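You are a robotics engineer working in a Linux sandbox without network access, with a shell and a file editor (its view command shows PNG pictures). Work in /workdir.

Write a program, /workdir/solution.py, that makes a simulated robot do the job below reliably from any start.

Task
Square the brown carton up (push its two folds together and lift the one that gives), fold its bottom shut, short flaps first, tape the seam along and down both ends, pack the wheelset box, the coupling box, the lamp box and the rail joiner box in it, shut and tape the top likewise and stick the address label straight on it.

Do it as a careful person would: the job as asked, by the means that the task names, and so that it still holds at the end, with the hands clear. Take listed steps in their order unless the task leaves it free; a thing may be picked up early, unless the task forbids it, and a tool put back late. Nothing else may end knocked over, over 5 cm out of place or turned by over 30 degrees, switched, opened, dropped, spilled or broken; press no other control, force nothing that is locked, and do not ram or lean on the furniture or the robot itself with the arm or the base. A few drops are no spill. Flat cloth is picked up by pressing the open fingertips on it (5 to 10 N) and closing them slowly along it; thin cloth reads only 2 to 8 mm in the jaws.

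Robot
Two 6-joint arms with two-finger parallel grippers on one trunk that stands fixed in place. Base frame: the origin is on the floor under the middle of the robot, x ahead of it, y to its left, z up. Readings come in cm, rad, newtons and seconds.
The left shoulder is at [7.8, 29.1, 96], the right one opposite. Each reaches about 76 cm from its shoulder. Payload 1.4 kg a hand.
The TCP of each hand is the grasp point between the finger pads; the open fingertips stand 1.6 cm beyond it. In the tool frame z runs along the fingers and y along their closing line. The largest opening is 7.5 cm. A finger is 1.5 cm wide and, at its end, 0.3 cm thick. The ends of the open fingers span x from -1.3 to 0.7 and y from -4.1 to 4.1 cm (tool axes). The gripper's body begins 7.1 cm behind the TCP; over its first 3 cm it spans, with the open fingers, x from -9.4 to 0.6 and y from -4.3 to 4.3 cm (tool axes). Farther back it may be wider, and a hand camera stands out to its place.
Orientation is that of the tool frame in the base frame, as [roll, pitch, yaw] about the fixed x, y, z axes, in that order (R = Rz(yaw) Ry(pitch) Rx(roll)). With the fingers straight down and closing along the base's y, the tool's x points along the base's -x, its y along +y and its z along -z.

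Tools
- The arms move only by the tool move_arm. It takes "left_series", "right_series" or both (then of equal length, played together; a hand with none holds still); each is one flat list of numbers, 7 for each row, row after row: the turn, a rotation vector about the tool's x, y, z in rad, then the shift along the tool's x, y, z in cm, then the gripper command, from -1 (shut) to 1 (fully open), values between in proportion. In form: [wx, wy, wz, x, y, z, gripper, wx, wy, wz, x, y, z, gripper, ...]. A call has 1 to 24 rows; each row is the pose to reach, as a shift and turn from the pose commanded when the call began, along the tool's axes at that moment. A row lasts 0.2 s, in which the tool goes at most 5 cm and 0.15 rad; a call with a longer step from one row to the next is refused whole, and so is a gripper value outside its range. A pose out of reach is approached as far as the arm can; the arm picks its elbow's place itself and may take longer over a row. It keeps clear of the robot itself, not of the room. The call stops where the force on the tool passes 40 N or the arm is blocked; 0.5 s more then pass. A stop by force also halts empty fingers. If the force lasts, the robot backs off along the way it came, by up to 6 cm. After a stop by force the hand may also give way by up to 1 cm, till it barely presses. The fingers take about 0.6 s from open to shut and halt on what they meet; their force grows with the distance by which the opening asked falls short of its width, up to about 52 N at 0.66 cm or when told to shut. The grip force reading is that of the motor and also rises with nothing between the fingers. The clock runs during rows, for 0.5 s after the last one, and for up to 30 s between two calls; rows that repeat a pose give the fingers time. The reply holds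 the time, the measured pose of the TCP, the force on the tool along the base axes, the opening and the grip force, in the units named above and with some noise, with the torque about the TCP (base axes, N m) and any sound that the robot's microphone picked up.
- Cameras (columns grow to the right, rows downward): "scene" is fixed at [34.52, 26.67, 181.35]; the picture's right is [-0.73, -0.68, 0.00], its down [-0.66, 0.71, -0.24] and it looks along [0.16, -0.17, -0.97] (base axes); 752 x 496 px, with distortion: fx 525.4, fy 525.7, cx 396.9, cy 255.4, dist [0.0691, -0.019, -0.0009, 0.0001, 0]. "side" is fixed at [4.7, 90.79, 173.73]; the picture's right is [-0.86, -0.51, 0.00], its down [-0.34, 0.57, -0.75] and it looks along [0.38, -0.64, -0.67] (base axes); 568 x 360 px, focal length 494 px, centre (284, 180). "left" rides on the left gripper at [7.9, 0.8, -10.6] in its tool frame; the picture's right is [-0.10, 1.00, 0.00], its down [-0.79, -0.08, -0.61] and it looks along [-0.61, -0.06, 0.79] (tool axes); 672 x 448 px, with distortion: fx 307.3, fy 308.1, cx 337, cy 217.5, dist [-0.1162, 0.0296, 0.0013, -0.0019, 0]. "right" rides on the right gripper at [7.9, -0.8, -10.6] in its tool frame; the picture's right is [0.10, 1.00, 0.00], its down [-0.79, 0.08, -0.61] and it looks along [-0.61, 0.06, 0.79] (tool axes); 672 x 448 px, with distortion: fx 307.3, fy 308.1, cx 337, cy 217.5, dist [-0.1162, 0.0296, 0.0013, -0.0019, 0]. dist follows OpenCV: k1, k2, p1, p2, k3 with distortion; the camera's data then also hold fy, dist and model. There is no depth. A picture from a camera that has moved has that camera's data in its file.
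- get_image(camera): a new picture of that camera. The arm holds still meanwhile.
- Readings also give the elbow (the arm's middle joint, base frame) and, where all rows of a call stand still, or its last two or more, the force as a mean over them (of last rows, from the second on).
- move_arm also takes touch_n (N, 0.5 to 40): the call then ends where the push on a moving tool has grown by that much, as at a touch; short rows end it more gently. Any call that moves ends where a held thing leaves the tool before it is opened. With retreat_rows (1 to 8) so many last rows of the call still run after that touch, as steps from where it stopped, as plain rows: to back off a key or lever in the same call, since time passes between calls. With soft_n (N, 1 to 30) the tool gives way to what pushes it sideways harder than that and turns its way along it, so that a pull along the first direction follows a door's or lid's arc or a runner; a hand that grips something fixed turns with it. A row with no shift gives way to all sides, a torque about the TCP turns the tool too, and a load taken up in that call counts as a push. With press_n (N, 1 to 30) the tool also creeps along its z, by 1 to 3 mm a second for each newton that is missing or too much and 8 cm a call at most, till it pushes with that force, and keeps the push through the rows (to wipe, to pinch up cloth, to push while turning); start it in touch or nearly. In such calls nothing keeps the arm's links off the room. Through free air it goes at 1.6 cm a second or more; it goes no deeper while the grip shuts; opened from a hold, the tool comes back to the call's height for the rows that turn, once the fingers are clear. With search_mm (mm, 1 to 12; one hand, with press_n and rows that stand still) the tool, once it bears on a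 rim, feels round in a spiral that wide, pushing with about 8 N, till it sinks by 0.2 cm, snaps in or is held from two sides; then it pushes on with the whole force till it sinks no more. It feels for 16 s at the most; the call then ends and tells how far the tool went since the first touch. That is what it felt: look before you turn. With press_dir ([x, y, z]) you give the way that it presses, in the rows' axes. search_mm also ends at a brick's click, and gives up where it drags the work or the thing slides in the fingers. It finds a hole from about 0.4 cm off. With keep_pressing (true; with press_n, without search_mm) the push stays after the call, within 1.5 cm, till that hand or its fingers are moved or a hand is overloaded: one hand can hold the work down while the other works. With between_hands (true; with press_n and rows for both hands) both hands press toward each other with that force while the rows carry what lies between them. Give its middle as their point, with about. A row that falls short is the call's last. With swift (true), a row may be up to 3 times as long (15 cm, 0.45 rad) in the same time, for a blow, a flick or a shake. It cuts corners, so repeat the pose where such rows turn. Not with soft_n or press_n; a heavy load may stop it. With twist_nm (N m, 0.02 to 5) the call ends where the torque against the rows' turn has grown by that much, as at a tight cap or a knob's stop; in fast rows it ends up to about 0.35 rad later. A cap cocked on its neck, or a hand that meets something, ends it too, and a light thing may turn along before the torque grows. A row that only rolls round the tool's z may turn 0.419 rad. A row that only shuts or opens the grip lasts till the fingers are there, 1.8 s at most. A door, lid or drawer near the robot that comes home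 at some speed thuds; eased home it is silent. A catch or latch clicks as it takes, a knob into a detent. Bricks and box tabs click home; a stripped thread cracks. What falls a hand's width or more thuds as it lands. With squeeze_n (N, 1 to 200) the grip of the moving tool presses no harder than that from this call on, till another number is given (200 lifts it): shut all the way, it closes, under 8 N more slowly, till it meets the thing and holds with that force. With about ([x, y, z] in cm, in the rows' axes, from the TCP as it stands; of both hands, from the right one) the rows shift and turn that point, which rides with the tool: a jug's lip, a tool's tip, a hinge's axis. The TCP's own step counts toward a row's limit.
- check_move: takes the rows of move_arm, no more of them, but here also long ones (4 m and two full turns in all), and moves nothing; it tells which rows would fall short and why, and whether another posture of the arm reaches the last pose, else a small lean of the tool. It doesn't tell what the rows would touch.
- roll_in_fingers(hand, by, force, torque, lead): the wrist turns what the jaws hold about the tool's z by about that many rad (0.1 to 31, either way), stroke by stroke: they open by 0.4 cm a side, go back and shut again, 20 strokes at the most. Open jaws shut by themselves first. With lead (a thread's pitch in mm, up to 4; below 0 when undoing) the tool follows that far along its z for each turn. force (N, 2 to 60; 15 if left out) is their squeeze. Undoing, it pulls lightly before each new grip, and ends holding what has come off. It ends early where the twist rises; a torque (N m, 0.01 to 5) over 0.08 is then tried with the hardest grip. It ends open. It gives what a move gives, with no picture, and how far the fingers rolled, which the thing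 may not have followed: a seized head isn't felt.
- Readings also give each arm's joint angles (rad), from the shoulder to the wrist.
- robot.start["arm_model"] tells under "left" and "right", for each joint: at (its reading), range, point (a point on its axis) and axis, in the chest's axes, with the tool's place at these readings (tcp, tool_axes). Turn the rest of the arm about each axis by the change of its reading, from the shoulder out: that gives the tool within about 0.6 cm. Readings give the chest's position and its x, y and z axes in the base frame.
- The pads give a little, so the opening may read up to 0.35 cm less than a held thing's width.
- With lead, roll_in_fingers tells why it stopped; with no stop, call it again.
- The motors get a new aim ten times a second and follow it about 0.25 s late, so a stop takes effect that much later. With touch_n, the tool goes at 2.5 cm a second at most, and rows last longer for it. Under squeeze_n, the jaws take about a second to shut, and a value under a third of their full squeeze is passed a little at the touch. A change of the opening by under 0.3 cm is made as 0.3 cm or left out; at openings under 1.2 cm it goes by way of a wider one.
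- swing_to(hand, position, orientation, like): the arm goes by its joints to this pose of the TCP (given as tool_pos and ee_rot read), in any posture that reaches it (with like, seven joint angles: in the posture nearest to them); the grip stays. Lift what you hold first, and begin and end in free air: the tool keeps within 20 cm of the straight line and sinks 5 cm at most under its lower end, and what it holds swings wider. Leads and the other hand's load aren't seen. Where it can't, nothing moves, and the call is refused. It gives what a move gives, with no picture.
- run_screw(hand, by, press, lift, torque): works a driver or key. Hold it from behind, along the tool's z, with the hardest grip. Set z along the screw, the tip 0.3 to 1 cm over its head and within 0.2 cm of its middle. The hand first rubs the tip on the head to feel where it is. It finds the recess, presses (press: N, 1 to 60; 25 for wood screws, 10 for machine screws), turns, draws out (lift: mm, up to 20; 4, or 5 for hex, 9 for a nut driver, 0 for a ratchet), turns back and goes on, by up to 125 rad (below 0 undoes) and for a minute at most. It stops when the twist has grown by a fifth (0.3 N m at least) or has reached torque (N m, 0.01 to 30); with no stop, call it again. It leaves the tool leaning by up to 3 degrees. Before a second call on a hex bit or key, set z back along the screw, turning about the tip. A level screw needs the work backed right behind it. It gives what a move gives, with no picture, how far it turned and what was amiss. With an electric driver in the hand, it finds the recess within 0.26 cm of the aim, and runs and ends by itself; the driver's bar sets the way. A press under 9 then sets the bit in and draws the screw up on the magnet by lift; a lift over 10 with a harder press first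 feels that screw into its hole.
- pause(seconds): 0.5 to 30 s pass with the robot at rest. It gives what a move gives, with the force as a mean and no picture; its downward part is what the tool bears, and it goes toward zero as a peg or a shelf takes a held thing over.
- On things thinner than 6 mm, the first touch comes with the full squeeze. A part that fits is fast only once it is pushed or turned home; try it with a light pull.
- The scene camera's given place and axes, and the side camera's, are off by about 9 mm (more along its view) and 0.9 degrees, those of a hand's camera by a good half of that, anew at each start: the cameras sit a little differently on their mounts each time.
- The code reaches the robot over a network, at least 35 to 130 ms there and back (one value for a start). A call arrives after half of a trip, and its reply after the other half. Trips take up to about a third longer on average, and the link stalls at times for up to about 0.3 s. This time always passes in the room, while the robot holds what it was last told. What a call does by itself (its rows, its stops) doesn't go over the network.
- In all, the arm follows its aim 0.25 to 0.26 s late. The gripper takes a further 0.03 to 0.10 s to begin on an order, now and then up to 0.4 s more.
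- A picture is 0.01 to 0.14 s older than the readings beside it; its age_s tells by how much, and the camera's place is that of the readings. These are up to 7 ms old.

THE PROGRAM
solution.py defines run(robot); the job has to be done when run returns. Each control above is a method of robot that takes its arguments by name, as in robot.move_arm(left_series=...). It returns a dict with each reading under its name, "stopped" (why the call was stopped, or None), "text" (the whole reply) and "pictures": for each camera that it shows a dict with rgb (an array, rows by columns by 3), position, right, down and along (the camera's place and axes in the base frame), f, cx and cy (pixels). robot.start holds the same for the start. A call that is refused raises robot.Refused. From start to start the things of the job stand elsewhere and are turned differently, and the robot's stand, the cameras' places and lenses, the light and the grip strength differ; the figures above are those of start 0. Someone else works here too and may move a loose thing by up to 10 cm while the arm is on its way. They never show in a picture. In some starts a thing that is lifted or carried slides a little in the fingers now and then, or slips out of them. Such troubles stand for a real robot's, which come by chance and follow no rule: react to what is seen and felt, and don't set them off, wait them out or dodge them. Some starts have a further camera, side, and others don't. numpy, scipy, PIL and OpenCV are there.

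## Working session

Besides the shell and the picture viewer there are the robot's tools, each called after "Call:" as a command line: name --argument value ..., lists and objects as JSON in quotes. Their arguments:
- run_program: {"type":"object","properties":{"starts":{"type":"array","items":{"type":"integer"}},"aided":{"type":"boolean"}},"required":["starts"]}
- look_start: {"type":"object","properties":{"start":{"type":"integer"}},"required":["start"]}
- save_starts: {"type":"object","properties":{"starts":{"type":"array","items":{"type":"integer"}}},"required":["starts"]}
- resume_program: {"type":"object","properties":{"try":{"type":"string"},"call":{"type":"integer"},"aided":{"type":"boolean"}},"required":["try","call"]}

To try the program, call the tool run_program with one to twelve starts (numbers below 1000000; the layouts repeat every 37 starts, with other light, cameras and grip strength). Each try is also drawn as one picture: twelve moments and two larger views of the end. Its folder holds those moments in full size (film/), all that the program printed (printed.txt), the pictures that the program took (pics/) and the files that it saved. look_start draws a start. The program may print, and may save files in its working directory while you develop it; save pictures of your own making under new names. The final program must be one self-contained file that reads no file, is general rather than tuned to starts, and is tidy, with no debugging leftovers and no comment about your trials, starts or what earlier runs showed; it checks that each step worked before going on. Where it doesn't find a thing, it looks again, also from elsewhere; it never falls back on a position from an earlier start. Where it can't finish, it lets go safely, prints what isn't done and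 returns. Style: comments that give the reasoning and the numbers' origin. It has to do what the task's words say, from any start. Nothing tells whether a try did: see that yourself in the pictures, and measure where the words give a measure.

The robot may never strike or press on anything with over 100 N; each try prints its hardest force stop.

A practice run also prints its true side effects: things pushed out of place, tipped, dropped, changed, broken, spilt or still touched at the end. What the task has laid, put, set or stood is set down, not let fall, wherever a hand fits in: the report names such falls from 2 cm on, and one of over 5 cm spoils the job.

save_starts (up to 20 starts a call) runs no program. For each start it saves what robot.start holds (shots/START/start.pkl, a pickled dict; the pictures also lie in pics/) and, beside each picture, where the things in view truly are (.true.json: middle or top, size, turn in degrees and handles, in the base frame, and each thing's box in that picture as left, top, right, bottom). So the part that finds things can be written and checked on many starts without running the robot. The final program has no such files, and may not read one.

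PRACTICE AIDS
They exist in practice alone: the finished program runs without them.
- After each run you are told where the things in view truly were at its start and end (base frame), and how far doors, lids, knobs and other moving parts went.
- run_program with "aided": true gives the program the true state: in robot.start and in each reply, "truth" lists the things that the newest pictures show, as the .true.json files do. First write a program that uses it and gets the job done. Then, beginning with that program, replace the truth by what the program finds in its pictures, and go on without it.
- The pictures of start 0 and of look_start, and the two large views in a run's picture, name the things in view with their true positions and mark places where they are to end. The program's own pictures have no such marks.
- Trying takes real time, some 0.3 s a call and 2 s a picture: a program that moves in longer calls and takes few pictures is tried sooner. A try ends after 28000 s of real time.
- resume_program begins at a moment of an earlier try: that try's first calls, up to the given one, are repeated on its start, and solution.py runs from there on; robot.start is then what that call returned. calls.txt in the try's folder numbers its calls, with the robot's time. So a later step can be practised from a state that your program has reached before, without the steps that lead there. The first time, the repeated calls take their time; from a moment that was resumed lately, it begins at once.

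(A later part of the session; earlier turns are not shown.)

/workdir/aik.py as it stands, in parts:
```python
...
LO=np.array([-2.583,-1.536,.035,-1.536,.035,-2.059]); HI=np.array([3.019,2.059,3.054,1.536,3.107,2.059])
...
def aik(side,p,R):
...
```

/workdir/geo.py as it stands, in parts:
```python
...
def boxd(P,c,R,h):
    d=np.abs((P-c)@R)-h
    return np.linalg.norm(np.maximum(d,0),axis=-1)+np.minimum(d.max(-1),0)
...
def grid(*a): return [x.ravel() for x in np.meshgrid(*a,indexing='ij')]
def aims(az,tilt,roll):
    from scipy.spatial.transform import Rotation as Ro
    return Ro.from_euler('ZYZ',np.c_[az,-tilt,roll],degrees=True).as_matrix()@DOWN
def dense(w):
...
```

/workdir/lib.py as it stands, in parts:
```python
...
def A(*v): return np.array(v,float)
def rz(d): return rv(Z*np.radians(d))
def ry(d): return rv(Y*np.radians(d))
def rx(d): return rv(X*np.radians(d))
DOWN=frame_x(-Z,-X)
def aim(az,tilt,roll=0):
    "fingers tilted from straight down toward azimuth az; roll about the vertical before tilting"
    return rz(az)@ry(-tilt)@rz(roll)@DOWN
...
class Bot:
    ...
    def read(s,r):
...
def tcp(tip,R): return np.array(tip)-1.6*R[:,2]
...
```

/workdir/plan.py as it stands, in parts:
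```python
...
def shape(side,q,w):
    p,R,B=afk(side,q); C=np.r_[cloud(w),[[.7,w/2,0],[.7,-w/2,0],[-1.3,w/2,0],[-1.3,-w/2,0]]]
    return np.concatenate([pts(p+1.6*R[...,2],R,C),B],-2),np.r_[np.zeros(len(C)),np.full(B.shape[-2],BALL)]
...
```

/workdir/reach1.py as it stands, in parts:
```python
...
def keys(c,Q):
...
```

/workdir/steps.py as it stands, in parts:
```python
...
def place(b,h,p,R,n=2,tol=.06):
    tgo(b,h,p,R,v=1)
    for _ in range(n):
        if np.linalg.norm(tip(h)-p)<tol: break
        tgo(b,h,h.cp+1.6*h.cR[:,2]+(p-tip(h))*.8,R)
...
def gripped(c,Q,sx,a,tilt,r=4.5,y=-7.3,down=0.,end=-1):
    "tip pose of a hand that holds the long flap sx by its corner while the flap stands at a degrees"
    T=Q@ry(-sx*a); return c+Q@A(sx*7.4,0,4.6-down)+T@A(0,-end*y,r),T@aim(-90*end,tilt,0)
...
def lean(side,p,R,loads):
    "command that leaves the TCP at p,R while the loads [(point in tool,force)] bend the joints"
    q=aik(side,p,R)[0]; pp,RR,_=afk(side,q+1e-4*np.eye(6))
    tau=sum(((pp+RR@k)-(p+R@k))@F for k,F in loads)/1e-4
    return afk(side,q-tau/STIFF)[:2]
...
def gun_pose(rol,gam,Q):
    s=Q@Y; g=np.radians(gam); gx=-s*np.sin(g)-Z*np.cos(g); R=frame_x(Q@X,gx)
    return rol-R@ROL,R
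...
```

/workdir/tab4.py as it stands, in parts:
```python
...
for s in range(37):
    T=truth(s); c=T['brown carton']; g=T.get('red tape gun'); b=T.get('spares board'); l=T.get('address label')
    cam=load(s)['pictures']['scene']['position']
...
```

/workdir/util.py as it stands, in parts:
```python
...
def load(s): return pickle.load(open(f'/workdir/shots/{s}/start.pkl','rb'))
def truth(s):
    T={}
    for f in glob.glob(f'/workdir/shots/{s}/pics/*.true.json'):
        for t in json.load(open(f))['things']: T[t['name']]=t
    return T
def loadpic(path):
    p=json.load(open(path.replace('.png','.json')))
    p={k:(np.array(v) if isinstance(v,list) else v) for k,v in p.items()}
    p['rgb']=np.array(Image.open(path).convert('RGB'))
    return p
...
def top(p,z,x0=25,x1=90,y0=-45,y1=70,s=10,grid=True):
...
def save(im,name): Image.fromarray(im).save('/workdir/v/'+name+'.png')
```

```bash
cd /workdir; cat > reach2.py <<'E'
from steps import *
from aik import LO,HI
az,tl,ro,xx=grid(np.arange(0,121,10),np.arange(10,81,5),np.arange(-180,180,15),np.arange(-4,2.1,1))
C=dense(0)
def cand(side,a):
    R=aims(-side*az,tl,ro*side); t=np.radians(a); inw=-Y*side
    u=inw*np.sin(t)+Z*np.cos(t); n=-inw*np.cos(t)+Z*np.sin(t); H=A(0,side*10.4,4.15)
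    P=np.einsum('nij,kj->nki',R,C+[.3,0,0]); r=5.5
    off=np.where((P@u+r<7.4)&(P@u+r>0),-(P@n),0).max(1)
    T=H+u*r+n*(off+.35)[:,None]+X*xx[:,None]; P=P+T[:,None]
    g=np.minimum(boxd(P,A(7.43,0,3),np.eye(3),A(.18,10.7,8.85)),boxd(P,A(-7.43,0,3),np.eye(3),A(.18,10.7,8.85))).min(1)
    gw=boxd(P,A(0,side*10.68,-4),np.eye(3),A(7.5,.18,8.3)).min(1)
    mid=(P[...,1]*side).min(1)
    ok=(g>1.2)&(gw>.6)&(mid>.8)&(off<.75)
    return T-R[...,0]*-.3,R,ok
for psi in(-10,-25):
  Q=rz(psi)
  for side in(1,-1):
    for a in(0,60,134):
        T,R,ok=cand(side,a); M=[]
        for c in([46,12,91.85],[46,16,91.85],[45,19,91.85],[48,13,84.78],[48,19,84.78]):
            Rw=Q@R; M.append(aik(side,A(*c)+T@Q.T-1.6*Rw[...,2],Rw)[1])
        M=np.degrees(np.array(M)); s=np.where(ok,M.min(0),-99)
        print(psi,side,a,[ (int(az[i]),int(tl[i]),int(ro[i]),int(xx[i]),M[:,i].round().astype(int).tolist()) for i in np.argsort(-s)[:2]])
E
python3 reach2.py
```

```text
-10 1 0 [(10, 50, 0, 2, [64, 62, 61, 61, 62]), (10, 50, -15, 2, [64, 63, 61, 60, 61])]
-10 1 60 [(20, 50, 15, 2, [67, 65, 63, 60, 60]), (20, 50, 45, 2, [67, 65, 61, 60, 61])]
-10 1 134 [(60, 35, 45, 0, [35, 31, 29, 42, 39]), (60, 30, 45, -1, [32, 29, 27, 42, 38])]
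-10 -1 0 [(60, 60, 60, 1, [66, 65, 61, 62, 65]), (70, 65, -15, 2, [61, 65, 62, 61, 67])]
-10 -1 60 [(70, 65, 60, -2, [64, 66, 61, 62, 63]), (70, 70, 15, 0, [64, 66, 62, 61, 63])]
-10 -1 134 [(70, 30, 75, -3, [30, 20, 15, 33, 16]), (60, 35, 45, 0, [29, 18, 13, 31, 14])]
-25 1 0 [(10, 55, -15, 2, [63, 58, 54, 61, 54]), (10, 50, -15, 1, [56, 55, 54, 63, 57])]
-25 1 60 [(10, 45, 0, 1, [56, 55, 54, 68, 64]), (20, 50, 0, 2, [57, 56, 53, 59, 54])]
-25 1 134 [(0, 10, 0, -3, [21, 22, 24, 32, 35]), (0, 10, 0, -2, [20, 21, 23, 28, 32])]
-25 -1 0 [(80, 60, 45, 2, [66, 64, 61, 61, 67]), (80, 60, 60, 2, [65, 66, 63, 60, 68])]
-25 -1 60 [(80, 65, 60, 1, [64, 65, 61, 62, 62]), (90, 65, 60, -3, [61, 65, 61, 61, 63])]
-25 -1 134 [(70, 30, 75, -3, [38, 27, 20, 41, 23]), (90, 30, 90, -4, [35, 24, 18, 37, 20])]
```

```bash
cd /workdir; cat > reach3.py <<'E'
from steps import *
from aik import LO,HI
def lim(side,p,R):
    q,m,D=aik(side,tcp(p,R),R); k=np.minimum(q-LO,HI-q); 
    return (round(np.degrees(m)), 'D' if k.min()>m+1e-9 else 'J%d'%(k.argmin()+1))
spots=[(45,12),(48,12),(45,17),(48,17),(45,22),(48,22)]
for z in(91.85,84.78):
  for psi in(-10,-25):
    Q=rz(psi); print('z',z,'psi',psi)
    def row(n,f): print('  ',n.ljust(12),*['%4d%-3s'%min(f(A(x,y,z))) for x,y in spots])
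    for tl in(65,80,92):
        for sx in(1,-1): row(f'roll{sx} {tl}',lambda c:[lim(-1,*gripped(c,Q,sx,a,tl,y=y)) for a,y in((0,-13),(0,-7.3),(40,-13),(78,-7.3))])
    row('hold24',lambda c:[lim(1,c+Q@A(*p),Q@aim(0,24,0)) for p in((-2.2,0,3.6),(-4,0,13))])
    row('shut55',lambda c:[lim(-1,c+Q@A(0,-5,zz),Q@aim(90,55,0)) for zz in(5,12)])
    for a,t in((117,75),(110,75),(105,80)): row(f'far{a}',lambda c:[lim(-1,c+Q@A(5,-6,zz),Q@aim(a,t,-10)) for zz in(4.5,8)])
    row('gun',lambda c:[(round(np.degrees(aik(1,*lean(1,*gun_pose(c+Q@A(0,y,zz),g,Q),[GUNW]))[1])),str(g)) for y,zz,g in[(-13.5,0,0),(-12,5.8,1),(-13.5,9,2),(2.5,9,37),(9.8,6.1,38),(-8,6.1,8),(13,6.4,55),(12.1,0,58),(12.3,0,33)]])
E
python3 reach3.py
```

```text
z 91.85 psi -10
   roll1 65       27J4    16D     21D     10D     11D      0D  
   roll-1 65       8J5     7J5    13J5    12J5    18J5    16J5 
   roll1 80       23J4    24J5    26J4    29J4    30J4    23D  
   roll-1 80      22J5    21J5    28J5    26J5    33J5    31J5 
   roll1 92       19J4    21J5    23J4    26J4    27J4    30J4 
   roll-1 92      21J4    24J4    24J4    27J4    28J4    30J4 
   hold24         14J4    12D     17J4    15J4    18J4    16J4 
   shut55         23D     13D     13D      4D      1D     -8D  
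   far117         -6D    -20D     -7D    -20D    -11D    -24D  
   far110         14D      1D     10D     -2D      3D     -9D  
   far105         18J5    17J5    22J5    16D     19D      7D  
   gun            3558    3558    3658    3758    3555    3855 
z 91.85 psi -25
   roll1 65       26J4    28J4    30J4    32J4    35D     25D  
   roll-1 65      25J5    24J5    31J5    29J5    36J5    34J5 
   roll1 80       19J4    21J4    23J4    25J4    27J4    30J4 
   roll-1 80      25J4    28J4    28J4    31J4    32J4    35J4 
   roll1 92       14J4    17J4    18J4    21J4    22J4    25J4 
   roll-1 92      15J4    18J4    19J4    22J4    23J4    26J4 
   hold24         16J4    13D     17J4    15J4    16J4    15J4 
   shut55         37D     28D     25D     17D     12D      4D  
   far117         24J5    23J5    28J5    22D     25D     13D  
   far110         30J5    29J5    35J5    32D     34D     23D  
   far105         33J5    32J5    39J5    37J5    44J5    35D  
   gun            3855    3955    3155    3355    2655    2855 
z 84.78 psi -10
   roll1 65       11J4    15J4    16J4    20J4    22J4    12D  
   roll-1 65       8J5     7J5    13J5    12J5    18J5    16J5 
   roll1 80        8J4    12J4    12J4    16J4    17J4    21J4 
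   roll-1 80      22J5    21J5    25J4    26J5    29J4    31J5 
   roll1 92        6J4    10J4    10J4    15J4    15J4    20J4 
   roll-1 92       3J4     7J4     7J4    10J4    11J4    14J4 
   hold24         32J4    30J4    33J4    32J4    34J4    33J4 
   shut55         41D     30D     30D     19D     17D      7D  
   far117          4D    -11D      3D    -11D     -2D    -15D  
   far110         17J5    11D     20D      7D     12D      0D  
   far105         18J5    17J5    22J5    21J5    26D     14D  
   gun            1558    1758    1858    2058    2258    2458 
z 84.78 psi -25
   roll1 65        9J4    13J4    16J4    19J4    23J4    25J4 
   roll-1 65      25J5    24J5    31J5    29J5    35J4    34J5 
   roll1 80        2J4     6J4     8J4    11J4    14J4    18J4 
   roll-1 80      10J4    15J4    15J4    19J4    20J4    24J4 
   roll1 92       -2J4     3J4     4J4     8J4    10J4    13J4 
   roll-1 92      -2J4     2J4     3J4     6J4     8J4    11J4 
   hold24         33J4    31J4    34J4    32J4    33J4    32J4 
   shut55         55D     45D     42D     33D     28D     19D  
   far117         24J5    23J5    28J5    27J5    33J5    22D  
   far110         30J5    29J5    35J5    34J5    40J5    31D  
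   far105         33J5    32J5    39J5    37J5    44J5    42J5 
   gun            2558    2858    2858    3258    230     270  
```

```bash
cd /workdir; cat > reach4.py <<'E'
from steps import *
C=dense(4.6); C=np.r_[C,[[x,y,z] for x in(1,2,3,4,5,6) for y in(-1,1) for z in(-12,-13.5)],[[x,y,z] for x in(7,8,9,10.7) for y in(-1.6,2.4) for z in(-11.3,-15)],[[x,y,z] for x in(.6,-9.4) for y in(-4.3,4.3) for z in(-9.7,-10.7,-13)]]
W=[(A(s*7.43,0,8.3),A(.18,10.7,8.3)) for s in(1,-1)]+[(A(0,s*10.68,8.15),A(7.5,.18,8.15)) for s in(1,-1)]
def gap(x,y,z,al,be):
    # camera toward +Y
    R=ry(-al)@rx(be)@rz(-90)@DOWN; P=A(x,y,z)+C@R.T
    return min(boxd(P,c,np.eye(3),h).min() for c,h in W),R
print(gap(0,0,2.3,0,15)[1])
for z in(2.0,2.5,3.2):
  for be in(0,5,10,15,20,25):
    print(z,be,' '.join('%5.1f'%gap(0,y,z,0,be)[0] for y in np.arange(-1,7.1,1)))
for al in(0,5,8,12): print(al,' '.join('%5.1f'%gap(x,4,2.3,al,20)[0] for x in np.arange(1.5,4.1,.5)))
E
python3 reach4.py
```

```text
[[-0.    1.    0.  ]
 [ 0.97  0.    0.26]
 [ 0.26  0.   -0.97]]
2.0 0   0.1  -0.2  -0.2   0.1   0.1   0.1   0.1   0.1   0.1
2.0 5   0.0   0.0  -0.2  -0.2   0.1   0.1   0.1  -0.1  -0.1
2.0 10  -0.0  -0.1  -0.0  -0.1  -0.1   0.0   0.1   0.0  -0.0
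2.0 15  -0.2   0.1  -0.1   0.1   0.1   0.1  -0.1  -0.1  -0.1
2.0 20   0.2  -0.1  -0.1  -0.0   0.2   0.3   0.3  -0.1  -0.2
2.0 25  -0.1   0.1  -0.0  -0.1   0.0   0.1   0.5   0.5   0.1
2.5 0   0.1  -0.2  -0.2   0.1   0.1   0.1   0.1   0.1   0.1
2.5 5   0.0   0.0  -0.2  -0.2   0.1   0.1   0.1   0.1  -0.0
2.5 10  -0.0  -0.1  -0.0  -0.1  -0.1   0.0   0.1   0.0  -0.0
2.5 15  -0.2   0.1  -0.1   0.1   0.1   0.1  -0.1  -0.1  -0.1
2.5 20   0.2  -0.1  -0.1  -0.0   0.2   0.6   0.5  -0.1  -0.2
2.5 25  -0.1   0.1  -0.0  -0.1   0.0   0.2   0.5   0.9   0.3
3.2 0   0.1  -0.2  -0.2   0.1   0.1   0.1   0.1   0.1   0.1
3.2 5   0.0   0.0  -0.2  -0.2   0.1   0.1   0.1   0.1   0.1
3.2 10  -0.0  -0.1  -0.0  -0.1  -0.1   0.0   0.1   0.0  -0.0
3.2 15  -0.2   0.1  -0.1   0.1   0.6   0.5   0.1  -0.1  -0.1
3.2 20   0.2  -0.1  -0.1  -0.0   0.2   1.2   1.1   0.6   0.3
3.2 25  -0.1   0.1  -0.0  -0.1   0.0   0.5   1.0   1.5   1.0
0   0.4   0.4   0.3  -0.2  -0.2  -0.1
5   0.3   0.3   0.3   0.3  -0.1  -0.2
8   0.3   0.3   0.3   0.3   0.2  -0.2
12   0.3   0.3   0.3   0.3   0.3   0.1
```

```bash
cd /workdir; cat > reach5.py <<'E'
from steps import *
from aik import LO,HI
def lim(side,p,R):
    q,m,D=aik(side,tcp(p,R),R); k=np.minimum(q-LO,HI-q); 
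    return (round(np.degrees(m)), 'D' if k.min()>m+1e-9 else 'J%d'%(k.argmin()+1))
def post(e,al,be): return ry(-al)@rx(be*e)@rz(-90*e)@DOWN
for c,psi in(((45,26),-25),((45,26),-12),((43,26),0),((47,26),-12),((45,30),-12)):
    c=A(*c,80); Q=rz(psi); print(c,psi)
    for e in(1,-1):
        print('  ',e,*['%4d%-3s'%lim(1,c+Q@A(x,e*6.3,z),Q@post(e,al,25)) for x,z,al in((2,20,25),(2.5,13,12),(3,7,8),(3,2.3,8),(0,10,0),(-3,7,-8),(-3,2.3,-8),(-2.4,2.3,0))])
print('relay')
c=A(45,26,88.3); Q=rz(-12)
for e in(1,-1):
  for be in(25,12,0):
    out=[]
    for x,y in((42,8),(42,5),(42,2),(44,5),(44,2),(40,2)):
        best=[]
        for psi in range(-70,21,5):
          for al in (0,8):
            R=rz(psi)@post(e,al,be); p=A(x,y,81.8)+rz(psi)@Y*e*1.3; q,m,D=aik(1,tcp(p,R),R); m2=aik(1,tcp(p+Z*5,R),R)[1]
            P,rad=shape(1,q,6); g=(boxd(P,c,Q,A(7.6,10.9,8.3))-rad).min()
            best.append((round(min(np.degrees(min(m,m2))/8,g/1.5),1),psi,al))
        out.append(((x,y),max(best)))
    print(e,be,out)
E
python3 reach5.py
```

```text
[45. 26. 80.] -25
   1   16J6    16J6    16J6    16J6    15J6    15J6    15J6    15J6 
   -1   21J4    19J4    25J4    33J4    12J4    11J4    20J4    29J4 
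[45. 26. 80.] -12
   1   30J6    30J6    30J6    30J6    27J4    25J4    30J6    30J6 
   -1   32J4    28J4    33J4    42J4    19J4    18J4    27J4    37J4 
[43. 26. 80.] 0
   1   32J4    29J4    36J4    43J6    22J4    20J4    29J4    39J4 
   -1   30J6    30J6    30J6    30J6    29J4    27J4    30J6    31J6 
[47. 26. 80.] -12
   1   29J6    29J6    29J6    29J6    25J4    23J4    29J6    29J6 
   -1   31J4    25J4    31J4    39J4    16J4    15J4    24J4    34J4 
[45. 30. 80.] -12
   1   23J6    24J6    24J6    24J6    23J6    23J6    23J6    23J6 
   -1   27J4    24J4    30J4    38J4    16J4    15J4    24J4    33J4 
relay
1 25 [((42, 8), (np.float64(1.4), -10, 8)), ((42, 5), (np.float64(3.2), -50, 0)), ((42, 2), (np.float64(4.3), -45, 8)), ((44, 5), (np.float64(2.9), -50, 0)), ((44, 2), (np.float64(3.8), -45, 8)), ((40, 2), (np.float64(4.4), -45, 8))]
1 12 [((42, 8), (np.float64(0.3), -65, 0)), ((42, 5), (np.float64(1.7), -55, 0)), ((42, 2), (np.float64(2.8), -50, 0)), ((44, 5), (np.float64(1.4), -55, 0)), ((44, 2), (np.float64(2.4), -50, 8)), ((40, 2), (np.float64(3.1), -50, 0))]
1 0 [((42, 8), (np.float64(-0.1), -60, 0)), ((42, 5), (np.float64(0.8), -60, 0)), ((42, 2), (np.float64(2.1), -50, 0)), ((44, 5), (np.float64(1.1), -55, 0)), ((44, 2), (np.float64(1.7), -50, 0)), ((40, 2), (np.float64(2.5), 20, 8))]
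-1 25 [((42, 8), (np.float64(-1.6), -65, 0)), ((42, 5), (np.float64(-0.5), -70, 8)), ((42, 2), (np.float64(0.4), -60, 8)), ((44, 5), (np.float64(-1.0), -50, 0)), ((44, 2), (np.float64(0.1), -55, 8)), ((40, 2), (np.float64(0.8), -50, 0))]
-1 12 [((42, 8), (np.float64(-0.6), -70, 0)), ((42, 5), (np.float64(0.4), -65, 0)), ((42, 2), (np.float64(1.6), -15, 8)), ((44, 5), (np.float64(0.3), -70, 8)), ((44, 2), (np.float64(1.4), -15, 0)), ((40, 2), (np.float64(2.2), -70, 8))]
-1 0 [((42, 8), (np.float64(-0.4), -70, 0)), ((42, 5), (np.float64(1.6), -70, 0)), ((42, 2), (np.float64(2.6), -70, 8)), ((44, 5), (np.float64(1.3), -70, 0)), ((44, 2), (np.float64(2.4), -25, 8)), ((40, 2), (np.float64(2.9), -70, 8))]
```

```bash
cd /workdir
head -5 runs/058_start31/calls.txt | cut -c1-200; grep -n image runs/058_start31/calls.txt | tail -2 | cut -c1-100
python3 - <<'E'
from util import *
for s in range(37):
    T=truth(s); st=load(s)
    if 'red tape gun' in T: print(s,T['red tape gun'])
print({tuple(load(s)['chest position']) for s in range(37)})
print(load(0).keys())
for s in(3,9,19):
    T=truth(s); print(s,[(k[:5],T[k]['centre'][:2],T[k]['yaw']) for k in('wheelset box','coupling box','lamp box','rail joiner box','address label','label feeder','spares board') if k in T])
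ims=[]
for s in(5,13,22,24,30,35):
    p=loadpic(f'shots/{s}/pics/000_scene.png'); g={5:(37,34.7),13:(43,45),22:(43,46),24:(37,37),30:(40,47),35:(40,41)}[s]
    ims.append(top(p,84,g[0]-10,g[0]+28,g[1]-11,g[1]+11,s=10,grid=False))
a=np.hstack(ims)
ims=[]
for s in(0,3,9,20,24,30):
    p=loadpic(f'shots/{s}/pics/000_scene.png'); l=truth(s).get('spares board',{'centre':[56,-22]})['centre']
    ims.append(top(p,84,l[0]-24,l[0]+24,l[1]-13.75,l[1]+13.75,s=8,grid=False))
b=np.hstack(ims); save(np.vstack([a,b]),'m')
E
```

```text
1 0.1 s get_image
2 3.2 s move_arm
3 3.3 s get_image
4 4.6 s move_arm
5 5.7 s move_arm
169:169 341.4 s get_image
170:170 341.6 s get_image
5 {'name': 'red tape gun', 'centre': [46.3, 36.6, 82.9], 'size': [30.7, 12.5, 5.8], 'yaw': 1.0, 'tilt': 0, 'foot_top_z': [80.0, 85.8], 'handles': [[37.0, 34.7, 82.9]], 'box': [354, 78, 442, 298]}
20 {'name': 'red tape gun', 'centre': [51.0, 36.2, 82.9], 'size': [30.7, 12.5, 5.8], 'yaw': 4.0, 'tilt': 0, 'foot_top_z': [80.0, 85.8], 'handles': [[41.8, 33.8, 82.9]], 'box': [364, 114, 428, 310]}
25 {'name': 'red tape gun', 'centre': [56.4, 31.2, 82.9], 'size': [30.7, 12.5, 5.8], 'yaw': 0.0, 'tilt': 0, 'foot_top_z': [80.0, 85.8], 'handles': [[47.0, 29.5, 82.9]], 'box': [330, 175, 411, 347]}
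29 {'name': 'red tape gun', 'centre': [51.6, 41.4, 82.9], 'size': [30.7, 12.5, 5.8], 'yaw': -7.0, 'tilt': 0, 'foot_top_z': [80.0, 85.8], 'handles': [[42.1, 40.9, 82.9]], 'box': [385, 126, 483, 318]}
32 {'name': 'red tape gun', 'centre': [46.0, 37.5, 82.9], 'size': [30.7, 12.5, 5.8], 'yaw': 0.0, 'tilt': 0, 'foot_top_z': [80.0, 85.8], 'handles': [[36.6, 35.8, 82.9]], 'box': [358, 75, 456, 297]}
{(-0.0, -0.02, 95.98), (-0.0, -0.0, 96.01), (0.0, 0.01, 96.02), (-0.0, 0.02, 95.99), (-0.01, -0.01, 96.0), (0.02, 0.01, 96.01), (0.02, 0.01, 96.0), (-0.01, -0.0, 95.98), (-0.02, 0.0, 95.99), (-0.0, -0.0, 95.99), (-0.03, -0.0, 95.99), (0.0, -0.01, 95.98), (0.0, 0.01, 96.01), (-0.0, 0.01, 96.0), (-0.01, 0.0, 96.01), (-0.01, 0.0, 96.0), (0.01, 0.0, 96.01), (0.01, 0.0, 96.0), (-0.0, -0.01, 96.01), (0.0, -0.01, 96.0), (0.01, 0.02, 95.99), (0.02, -0.0, 96.01), (-0.0, 0.01, 95.99), (-0.01, -0.0, 95.99), (0.01, 0.01, 96.01), (0.01, 0.01, 96.0), (0.02, 0.02, 95.99), (-0.01, 0.01, 96.01), (-0.01, 0.01, 96.0)}
dict_keys(['stopped', 'text', 't', 'left_tool_pos', 'left_ee_rot', 'left_ft_force', 'left_ft_torque', 'left_gripper_width', 'left_grasp_force', 'left_joint angles', 'left_elbow', 'right_tool_pos', 'right_ee_rot', 'right_ft_force', 'right_ft_torque', 'right_gripper_width', 'right_grasp_force', 'right_joint angles', 'right_elbow', 'chest position', 'chest axes', 'pictures', 'arm_model'])
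3 [('wheel', [70.1, -20.5], 165.0), ('coupl', [72.7, -11.5], 167.0), ('lamp ', [60.2, -17.8], 163.0), ('rail ', [62.9, -8.8], 163.0), ('addre', [50.1, -10.1], 75.0), ('label', [47.6, -9.4], 75.0), ('spare', [60.8, -13.0], 75.0)]
9 [('wheel', [68.4, -24.8], 168.0), ('coupl', [70.5, -15.6], 170.0), ('lamp ', [58.4, -22.6], 166.0), ('rail ', [60.6, -13.5], 166.0), ('addre', [47.9, -15.4], 78.0), ('label', [45.4, -14.9], 78.0), ('spare', [58.7, -17.8], 78.0)]
19 [('wheel', [54.4, -10.2], -17.0), ('coupl', [51.6, -19.1], -15.0), ('lamp ', [64.3, -13.2], -19.0), ('rail ', [61.2, -22.1], -19.0), ('addre', [74.1, -21.2], -107.0), ('label', [76.5, -22.0], -107.0), ('spare', [63.5, -18.0], -107.0)]
```

View /workdir/v/m.png

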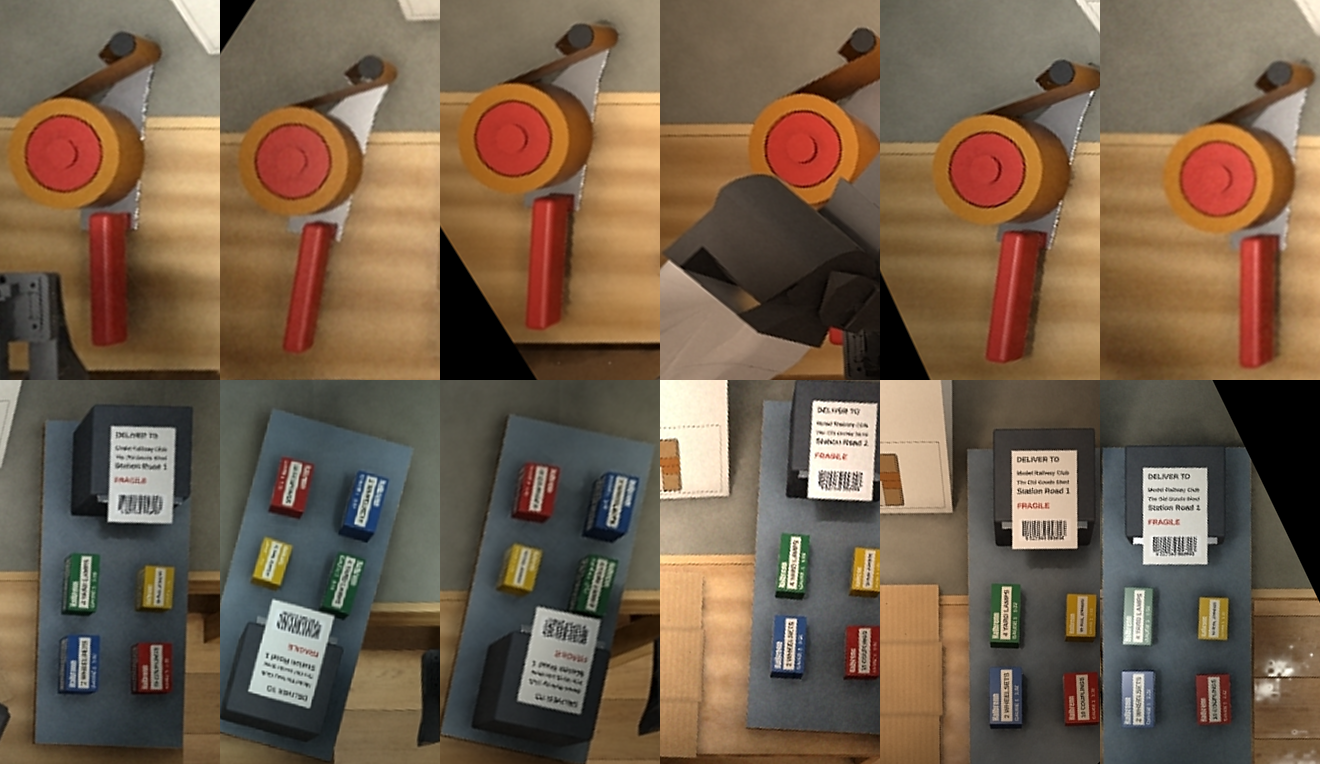

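```bash
mkdir -p /workdir/src && cd /workdir/src && cat > a_base.py <<'E'
"""Makes up the brown carton, packs the four boxes in it, tapes it and labels it.

Lengths are in cm, forces in N and angles in degrees unless they are joint angles (rad).
"""
import re
from collections import Counter, namedtuple
from functools import partial

import cv2
import numpy as np
from scipy.spatial.transform import Rotation

X, Y, Z = np.eye(3)
LEVEL = np.eye(3)

# ---------------------------------------------------------------------------------------
# The things of the job, as measured on the bench
# ---------------------------------------------------------------------------------------

BENCH = 80.0                  # height of the bench top

# The carton's own axes: x across it, y along the seam, z toward the open end.
HALF_X, HALF_Y = 7.25, 10.5   # half the inside; the creases lie on the inner faces
CARD = 0.35                   # thickness of the card
LONG_HINGE = 4.6              # from the middle of the walls to the long flaps' creases
SHORT_HINGE = 4.25            # the short flaps' creases lie one card lower
FLAP = 7.25                   # from crease to free edge
SHUT = LONG_HINGE + CARD      # from the middle to the outside of a shut end
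OPEN = LONG_HINGE + FLAP      # from the middle to the edges of an open end

BOXES = {                     # in the order of packing: colour, then length, width, height
    "wheelset box": ("blue", (7.0, 4.0, 3.4)),
    "coupling box": ("red", (6.2, 4.2, 2.4)),
    "lamp box": ("green", (7.2, 3.6, 2.8)),
    "rail joiner box": ("yellow", (5.2, 3.6, 2.6)),
}
BOARD = (42.0, 19.0, 1.4)     # carries the boxes and the label feeder
LABEL = (11.4, 7.6)
LABEL_Z = 88.9                # it lies on top of its feeder...
OVERHANG = 2.4                # ...and one end stands out by this much


class Snag(Exception):
    """A step did not go as it should."""


# ---------------------------------------------------------------------------------------
# Small geometry
# ---------------------------------------------------------------------------------------

def vec(*values):
    return np.array(values, float)


def turn(rotvec):
    return Rotation.from_rotvec(rotvec).as_matrix()


def rotvec(R):
    return Rotation.from_matrix(R).as_rotvec()


def rx(angle):
    return turn(X * np.radians(angle))


def ry(angle):
    return turn(Y * np.radians(angle))


def rz(angle):
    return turn(Z * np.radians(angle))


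def sin(angle):
    return np.sin(np.radians(angle))


def cos(angle):
    return np.cos(np.radians(angle))


def length(v):
    return np.linalg.norm(v, axis=-1)


def bearing(v):
    return np.degrees(np.arctan2(v[1], v[0]))


def fold_angle(angle, period=360):
    """The same direction, within half a period of zero."""
    return (angle + period / 2) % period - period / 2


def blend(R0, R1, share):
    return R0 @ turn(rotvec(R0.T @ R1) * np.clip(share, 0, 1))


def aim(azimuth, tilt, roll=0):
    """Fingers tilted from straight down toward an azimuth. Unrolled, the camera is below."""
    return rz(azimuth) @ ry(-tilt) @ rz(roll) @ np.diag([-1.0, 1.0, -1.0])


class Place(namedtuple("Place", "p yaw")):
    """Where a thing stands and how it is turned about the vertical."""

    @property
    def R(self):
        return rz(self.yaw)

    def at(self, x, y, z):
        return self.p + self.R @ vec(x, y, z)

    def local(self, point):
        return (point - self.p) @ self.R

    def differs(self, other, distance, angle):
        return length(self.p - other.p) > distance or abs(self.yaw - other.yaw) > angle


Block = namedtuple("Block", "p R half")   # a cuboid: middle, axes, half its size


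def block(place, middle, size):
    return Block(place.at(*middle), place.R, vec(*size) / 2)


def in_blocks(points, blocks):
    """The points in the axes of each block, as (..., block, 3), and the blocks' half sizes."""
    middles, axes, halves = (np.array(part) for part in zip(*blocks))
    return np.einsum("...bi,bij->...bj", points[..., None, :] - middles, axes), halves


def distances(points, blocks):
    """From each point to each block; below zero inside."""
    local, halves = in_blocks(points, blocks)
    beyond = np.abs(local) - halves
    return length(np.maximum(beyond, 0)) + np.minimum(beyond.max(-1), 0)
E
cat > d_vision.py <<'E'


# ---------------------------------------------------------------------------------------
# Seeing: a thing is found by laying its outline and colours over the picture
# ---------------------------------------------------------------------------------------

# Hue (degrees) of each colour, and how far it may stray under a colour cast.
HUES = {"red": (0, 16), "orange": (31, 12), "yellow": (50, 14), "green": (140, 45),
        "blue": (218, 22)}
DIRECTIONS = 12   # edges are sorted into so many directions


class Shape:
    """What a thing looks like in its own axes: solid blocks, edges and coloured spots."""

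    def __init__(self):
        self.blocks, self.points, self.tangents, self.spots = [], [], [], {}

    def edge(self, start, end, spacing=0.7):
        count = int(length(end - start) / spacing) + 1
        shares = (np.arange(count)[:, None] + 0.5) / count
        self.points.append(start + (end - start) * shares)
        self.tangents.append(np.tile((end - start) / length(end - start), (count, 1)))

    def outline(self, corners, spacing=0.7):
        for start, end in zip(corners, np.roll(corners, 1, axis=0)):
            self.edge(start, end, spacing)

    def ring(self, middle, radius):
        self.outline([middle + radius * vec(cos(a), sin(a), 0) for a in range(0, 360, 12)])

    def sheet(self, corner, a, b):
        """A rectangle of card that spans a and b from its corner."""
        self.outline([corner, corner + a, corner + a + b, corner + b])
        u, v = a / length(a), b / length(b)
        self.blocks.append(Block(corner + (a + b) / 2, np.column_stack([u, v, np.cross(u, v)]),
                                 vec(length(a), length(b), CARD) / 2))

    def cuboid(self, middle, size, spacing=0.7):
        half = vec(*size) / 2
        top = middle + half * np.array([(1, 1, 1), (1, -1, 1), (-1, -1, 1), (-1, 1, 1)])
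        self.outline(top, spacing)
        self.outline(top - Z * size[2], spacing)
        for corner in top:
            self.edge(corner, corner - Z * size[2], spacing)
        self.blocks.append(Block(vec(*middle), LEVEL, half))

    def paint(self, colour, xs, ys, zs):
        grid = np.stack(np.meshgrid(xs, ys, zs), -1).reshape(-1, 3)
        self.spots[colour] = np.vstack([self.spots.get(colour, grid[:0]), grid])


def hidden(points, eye, blocks, slack=0.45):
    """Which points have a block between them and the eye, not counting one they lie on."""
    if not blocks:
        return np.zeros(len(points), bool)
    start, halves = in_blocks(points, blocks)
    ray = in_blocks(eye, blocks)[0] - start
    ray /= length(ray)[..., None]
    ray[np.abs(ray) < 1e-6] = 1e-6
    a, b = (-halves - start) / ray, (halves - start) / ray
    enters, leaves = np.minimum(a, b).max(-1), np.maximum(a, b).min(-1)
    return (leaves > np.maximum(enters, slack)).any(-1)


class View:
    """One picture, freed of distortion, with maps of its edges and colours."""

    def __init__(self, picture, covers=()):
        self.eye = vec(*picture["position"])
        self.axes = np.array([picture[name] for name in ("right", "down", "along")], float)
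        self.focal = vec(picture["f"], picture.get("fy", picture["f"]))
        self.centre = vec(picture["cx"], picture["cy"])
        self.covers = list(covers)
        lens = np.vstack([np.column_stack([np.diag(self.focal), self.centre]), Z])
        rgb = cv2.undistort(picture["rgb"], lens, vec(*picture.get("dist", [0] * 5)))
        self.rgb = rgb
        self.hue, self.saturation, self.value = cv2.split(
            cv2.cvtColor(cv2.GaussianBlur(rgb, (0, 0), 0.8).astype(np.float32) / 255,
                         cv2.COLOR_RGB2HSV))

        # Logarithms make an edge as strong in shadow as in light. Card on wood differs
        # more in tint than in brightness, so the two tints count double.
        red, green, blue = cv2.split(np.log(rgb.astype(np.float32) + 15))
        layers = [cv2.GaussianBlur(layer, (0, 0), blur) for layer, blur in (
            ((red + green + blue) / 3, 0.7), (2 * (red - green), 1.2), (2 * (green - blue), 1.2))]
        slopes = np.array([np.gradient(layer) for layer in layers])
        across = [np.sqrt(((slopes[:, 0] * float(cos(a)) - slopes[:, 1] * float(sin(a))) ** 2).sum(0))
                  for a in np.arange(DIRECTIONS) * 180 / DIRECTIONS]
        # An edge changes the picture across itself but not along itself. A step of 2 % a
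        # pixel counts half, so that faint card edges weigh nearly as much as black on white.
        excess = [np.maximum(across[k] - across[k - DIRECTIONS // 2], 0) for k in range(DIRECTIONS)]
        self.edges = np.array([cv2.GaussianBlur(e / (e + 0.02), (0, 0), 0.7) for e in excess])
        # Where the edges lie amid others, as in print, a match says little.
        self.edges -= np.array([cv2.blur(e, (11, 11)) for e in self.edges]) * 0.5
        self.colours = {}

    def colour(self, name):
        """From 0 to 1: how well each pixel has this colour."""
        if name not in self.colours:
            saturation, value = self.saturation, self.value
            if name == "white":
                match = np.clip((0.35 - saturation) * 6, 0, 1) * np.clip((value - 0.4) * 5, 0, 1)
            elif name == "dark":
                match = np.clip((0.45 - value) * 5, 0, 1) * np.clip((0.6 - saturation) * 5, 0, 1)
            elif name == "slate":
                match = (np.abs(self.hue - 205) < 45) * np.clip(saturation * 8, 0, 1)
            else:
                hue, stray = HUES[name]
                match = (np.exp(-(fold_angle(self.hue - hue) / stray) ** 2)
                         * np.clip(saturation / 0.7, 0, 1))
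            self.colours[name] = match.astype(np.float32)
        return self.colours[name]

    def pixels(self, points):
        local = (points - self.eye) @ self.axes.T
        return local[..., :2] / np.maximum(local[..., 2:], 1) * self.focal + self.centre

    def shows(self, points):
        uv = self.pixels(points)
        inside = ((uv > 6) & (uv < vec(*self.value.shape[::-1]) - 7)).all(-1)
        return inside & ~hidden(points, self.eye, self.covers)

    def match(self, shape, places, spread=0):
        """How well the shape fits at each of the places (rows of x, y, z, yaw).

        What is hidden is worked out at the first place, so the others must lie near it.
        With a spread, an edge may be that many pixels off.
        """
        c, s = cos(places[:, 3:]), sin(places[:, 3:])

        def placed(points):
            x, y, z = points.T
            return np.stack([c * x - s * y, s * x + c * y, z + 0 * c], -1) + places[:, None, :3]

        def visible(points):
            eye = Place(places[0, :3], places[0, 3]).local(self.eye)
            return ~hidden(points, eye, shape.blocks)

        def mean(values, points):
            # What is covered counts a little against a place, or a sliver would fit best.
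            clear = self.shows(placed(points)[0])
            return (values * clear).sum(-1) / (clear.sum() + 0.15 * (~clear).sum() + 1e-6)

        points, tangents = np.vstack(shape.points), np.vstack(shape.tangents)
        keep = visible(points)
        points, tangents = points[keep], tangents[keep]
        uv = self.pixels(placed(points))
        run = self.pixels(placed(points + tangents * 0.3)) - uv
        direction = np.round(np.arctan2(run[..., 1], run[..., 0]) / np.pi * DIRECTIONS)
        score = mean(sample(self.spread(spread), uv, direction.astype(int) % DIRECTIONS), points)
        for name, spots in shape.spots.items():
            spots = spots[visible(spots)]
            tint = sample(self.colour(name)[None], self.pixels(placed(spots)), 0)
            score += 0.5 * mean(tint, spots) / len(shape.spots)
        return score

    def spread(self, reach):
        if reach not in self.colours:
            patch = np.ones((2 * reach + 1,) * 2, np.uint8)
            self.colours[reach] = np.array([cv2.dilate(e, patch) for e in self.edges])
        return self.colours[reach]

    def polish(self, shape, place, step=0.5):
        """Climbs from a place to the best fit nearby; gives that place and its score."""
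        radius = length(np.vstack(shape.points)[:, :2]).mean()
        moves = np.array([(x, y, 0, np.degrees(a / radius))
                          for x in (0, -1, 1) for y in (0, -1, 1) for a in (0, -1, 1)])
        best = np.append(place.p, place.yaw)
        while step > 0.04:
            scores = self.match(shape, best + moves * step)
            best = best + moves[scores.argmax()] * step
            step *= 0.5 if scores.argmax() == 0 else 0.9
        return Place(best[:3], best[3]), scores.max()

    def find(self, shape, guess, reach, swing):
        """The best fit within reach (cm in x and y) and swing (degrees) of a guess."""
        radius = length(np.vstack(shape.points)[:, :2]).mean()
        # A grid whose nearest node is at most three pixels off, tile by tile.
        step = 5 * length(guess.p - self.eye) / self.focal[0]
        yaws = guess.yaw + both_ways(swing, np.degrees(step / radius))
        tile = np.stack(np.meshgrid(*[both_ways(3 * step, step)] * 2, [0]), -1).reshape(-1, 3)
        leads = []
        for x in both_ways(np.broadcast_to(reach, 2)[0] + 3 * step, 7 * step):
            for y in both_ways(np.broadcast_to(reach, 2)[1] + 3 * step, 7 * step):
                for sector in np.array_split(np.sort(yaws), int(swing / 20) + 1):
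                    sector = sector[np.argsort(np.abs(sector - sector.mean()))]
                    places = np.array([(*p, yaw) for yaw in sector for p in guess.p + (x, y, 0) + tile])
                    scores = self.match(shape, places, spread=2)
                    leads.append((scores.max(), places[scores.argmax()]))
        leads.sort(key=lambda lead: -lead[0])
        fits = [self.polish(shape, Place(row[:3], row[3]), step / 2) for _, row in leads[:5]]
        return max(fits, key=lambda fit: fit[1])


def both_ways(reach, step):
    """0, then steps to either side as far as reach."""
    count = int(reach / step + 1e-6)
    return np.array(sorted(range(-count, count + 1), key=abs)) * step


def sample(maps, uv, layer):
    """Values of the maps between their pixels."""
    uv = np.clip(uv, 0, vec(*maps.shape[:0:-1]) - 1.001)
    (u, v), (s, t) = np.moveaxis(uv.astype(int), -1, 0), np.moveaxis(uv % 1, -1, 0)
    return ((maps[layer, v, u] * (1 - s) + maps[layer, v, u + 1] * s) * (1 - t)
            + (maps[layer, v + 1, u] * (1 - s) + maps[layer, v + 1, u + 1] * s) * t)


def box_shape(name):
    """A small box about the middle of its foot. White print covers the middle of its top."""
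    colour, (long, wide, high) = BOXES[name]
    shape = Shape()
    shape.cuboid(Z * high / 2, (long, wide, high), spacing=0.4)
    along, across = np.linspace(-0.43, 0.43, 7) * long, np.linspace(-0.4, 0.4, 5) * wide
    shape.paint(colour, along, across[[0, -1]], high)
    shape.paint(colour, along[[0, -1]], across, high)
    return shape


def board_shape():
    shape = Shape()
    x, y = BOARD[0] / 2, BOARD[1] / 2
    shape.outline([vec(x, y, 0), vec(x, -y, 0), vec(-x, -y, 0), vec(-x, y, 0)], spacing=1.5)
    shape.paint("slate", np.linspace(1 - x, x - 1, 15), (1 - y, y - 1), 0)
    shape.paint("slate", (1 - x, x - 1), np.linspace(1 - y, y - 1, 7), 0)
    return shape


def label_shape(on_feeder):
    """The label about its middle, the overhanging end toward -x."""
    shape = Shape()
    x, y = LABEL[0] / 2, LABEL[1] / 2
    shape.outline([vec(x, y, 0), vec(x, -y, 0), vec(-x, -y, 0), vec(-x, y, 0)], spacing=0.4)
    shape.paint("white", np.linspace(0.4 - x, x - 0.4, 9), (0.4 - y, y - 0.4), 0)
    if on_feeder:
        shape.paint("dark", np.linspace(-2, 7.5, 6), (-5, 5), 0)
        shape.paint("dark", (6.6, 7.7), np.linspace(-4, 4, 5), 0)
    return shape


def gun_shape():
    """The tape gun on its side, about the point of the bench under its handle's middle."""
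    shape = Shape()
    shape.cuboid(Z * 2.9, (13, 2.2, 3.4))
    shape.paint("red", np.linspace(-6, 6, 12), (-0.4, 0.4), 4.6)
    hub = vec(13, 2.45, 5.5)
    shape.ring(hub, 5.5)
    shape.ring(hub, 3.8)
    shape.paint("red", hub[0] + vec(-2, 0, 2), hub[1] + vec(-2, 0, 2), hub[2])
    shape.ring(vec(23.5, -3.3, 5.5), 1.25)
    return shape


def flat_shape():
    """The flat carton about the middle of its lower long wall; from above only the left
    and the back wall show, with their flaps and the slots between them."""
    shape = Shape()
    left, crease, right = HALF_Y, HALF_Y - 2 * HALF_X, -HALF_Y - 2 * HALF_X
    shape.outline([vec(OPEN, left, 0.9), vec(OPEN, right, 0.9),
                   vec(-OPEN, right, 0.9), vec(-OPEN, left, 0.9)])
    shape.edge(vec(-OPEN, crease, 1.2), vec(OPEN, crease, 1.2))
    for x in (-LONG_HINGE, LONG_HINGE):
        shape.edge(vec(x, left, 1.2), vec(x, right, 1.2), spacing=2)
    return shape
E
cd /workdir; cat > build.py <<'E'
import glob
open('/workdir/core.py','w').write(''.join(open(f).read() for f in sorted(glob.glob('/workdir/src/[a-z]_*.py'))))
E
cat > vis.py <<'E'
from core import *
import util
def draw(view,items,im=None,k=1):
    im=cv2.resize(view.rgb,None,fx=k,fy=k,interpolation=cv2.INTER_CUBIC) if im is None else im
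    for shape,pl in items:
        P=np.vstack(shape.points); P=P[~hidden(P,pl.local(view.eye),shape.blocks)]; W=pl.p+P@pl.R.T
        for (u,v),s in zip((view.pixels(W)+.5)*k-.5,view.shows(W)): cv2.circle(im,(int(round(u)),int(round(v))),int(k>2),(0,255,0) if s else (255,0,255),-1)
    return im
def around(view,items,half=20,size=330):
    c=items[0][1].p+items[0][1].R@np.vstack(items[0][0].points).mean(0); uv=view.pixels(c); r=half*view.focal[0]/length(c-view.eye); k=size/2/r
    im=draw(view,items,k=k); return cv2.getRectSubPix(im,(size,size),tuple(float(x) for x in uv*k))
def sheet(ims,cols):
    ims=ims+[ims[0]*0]*(-len(ims)%cols); util.save(np.vstack([np.hstack(ims[i:i+cols]) for i in range(0,len(ims),cols)]),'m')
E
cat > t_static.py <<'E'
from vis import *
import time,sys
ims=[]
for s in range(int(sys.argv[1]),int(sys.argv[2])):
    T=util.truth(s); v=View(util.load(s)['pictures']['scene']); t0=time.time(); out=[]; items=[]
    def err(n,pl,dy=0,per=180):
        if n not in T: return n[:3]+' ?'
        return n[:3]+'%s%+.0f'%((pl.p-T[n]['centre'])[:2].round(1),fold_angle(pl.yaw-T[n]['yaw']-dy,per))
    b,sc=v.find(board_shape(),Place(vec(57,-18,81.4),0),(12,16),30); out.append(err('spares board',b,90)+' %.2f'%sc); items.append((board_shape(),b))
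    l,sc=max((v.find(label_shape(True),Place(b.at(11*e,0,7.5),b.yaw+90-90*e),5,10) for e in(1,-1)),key=lambda f:f[1]); out.append(err('address label',l,90)+' %.2f'%sc); items.append((label_shape(True),l))
    for n in BOXES:
        p,sc=v.find(box_shape(n),b,(20,10),30); out.append(err(n,p)+' %.2f'%sc); items.append((box_shape(n),p))
    p,sc=v.find(gun_shape(),Place(vec(42,42,80),0),(10,18),30); out.append('gun %.2f'%sc); items.append((gun_shape(),p))
    p,sc=v.find(flat_shape(),Place(vec(48,20,80),0),(9,18),30); out.append(err('brown carton',p,90)+' %.2f'%sc); items.append((flat_shape(),p))
    print(s,'%.0fs'%(time.time()-t0),*out); ims.append(draw(v,items))
sheet(ims,2)
E
python3 build.py; python3 t_static.py 0 6
```

```text
0 2s spa[-0.9 -1.5]-0 0.97 add[-0.8 -1.4]+0 1.14 whe[-0.4 -1.5]-1 0.79 cou[-0.6 -1.4]-0 0.87 lam[-0.6 -1.4]-1 0.74 rai[-0.6 -1.5]-2 0.91 gun 0.84 bro[-0.5 -2. ]+1 0.29
1 2s spa[0.2 2.2]+1 0.62 add[0.5 2.4]+0 1.10 whe[0.2 2.2]-1 0.71 cou[0.3 2.2]-2 0.83 lam[0.4 2.2]+1 0.61 rai[0.4 2.3]-1 0.84 gun 0.88 bro[-0.2  2.8]+1 0.30
2 4s spa[-0.5  0.4]+0 0.97 add[-0.5  0.5]+0 1.13 whe[-0.3  0.3]-1 0.82 cou[-0.4  0.5]-0 0.88 lam[-0.4  0.4]+0 0.77 rai[-0.4  0.5]-0 0.96 gun 0.91 bro[-0.6  0.6]+0 0.31
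3 2s spa[-0.8  3.1]-0 1.05 add[-0.6  2.8]-0 1.16 whe[-0.7  3.1]-1 0.84 cou[-0.8  3.1]-1 0.88 lam[-0.6  3.1]-0 0.77 rai[-0.7  3. ]-0 0.93 gun 0.96 bro[-0.6  2.8]+1 0.28
4 2s spa ? 0.86 add[ 0.5 -1. ]+0 1.16 whe[ 0.7 -1.1]-1 0.74 cou[ 0.5 -1. ]-2 0.90 lam[ 0.6 -1. ]-0 0.76 rai[ 0.5 -1. ]-2 0.91 gun 0.93 bro[ 0.6 -1.4]+0 0.27
5 2s spa[ 0.1 -0.1]+0 0.99 add[ 0.1 -0.1]+0 1.10 whe[-0.3 -0. ]+2 0.66 cou[-0.2 -0.1]-0 0.85 lam[-0. -0.]-2 0.63 rai[-0.1 -0.1]+1 0.91 gun 0.99 bro[-0.5  0.1]-0 0.36
```

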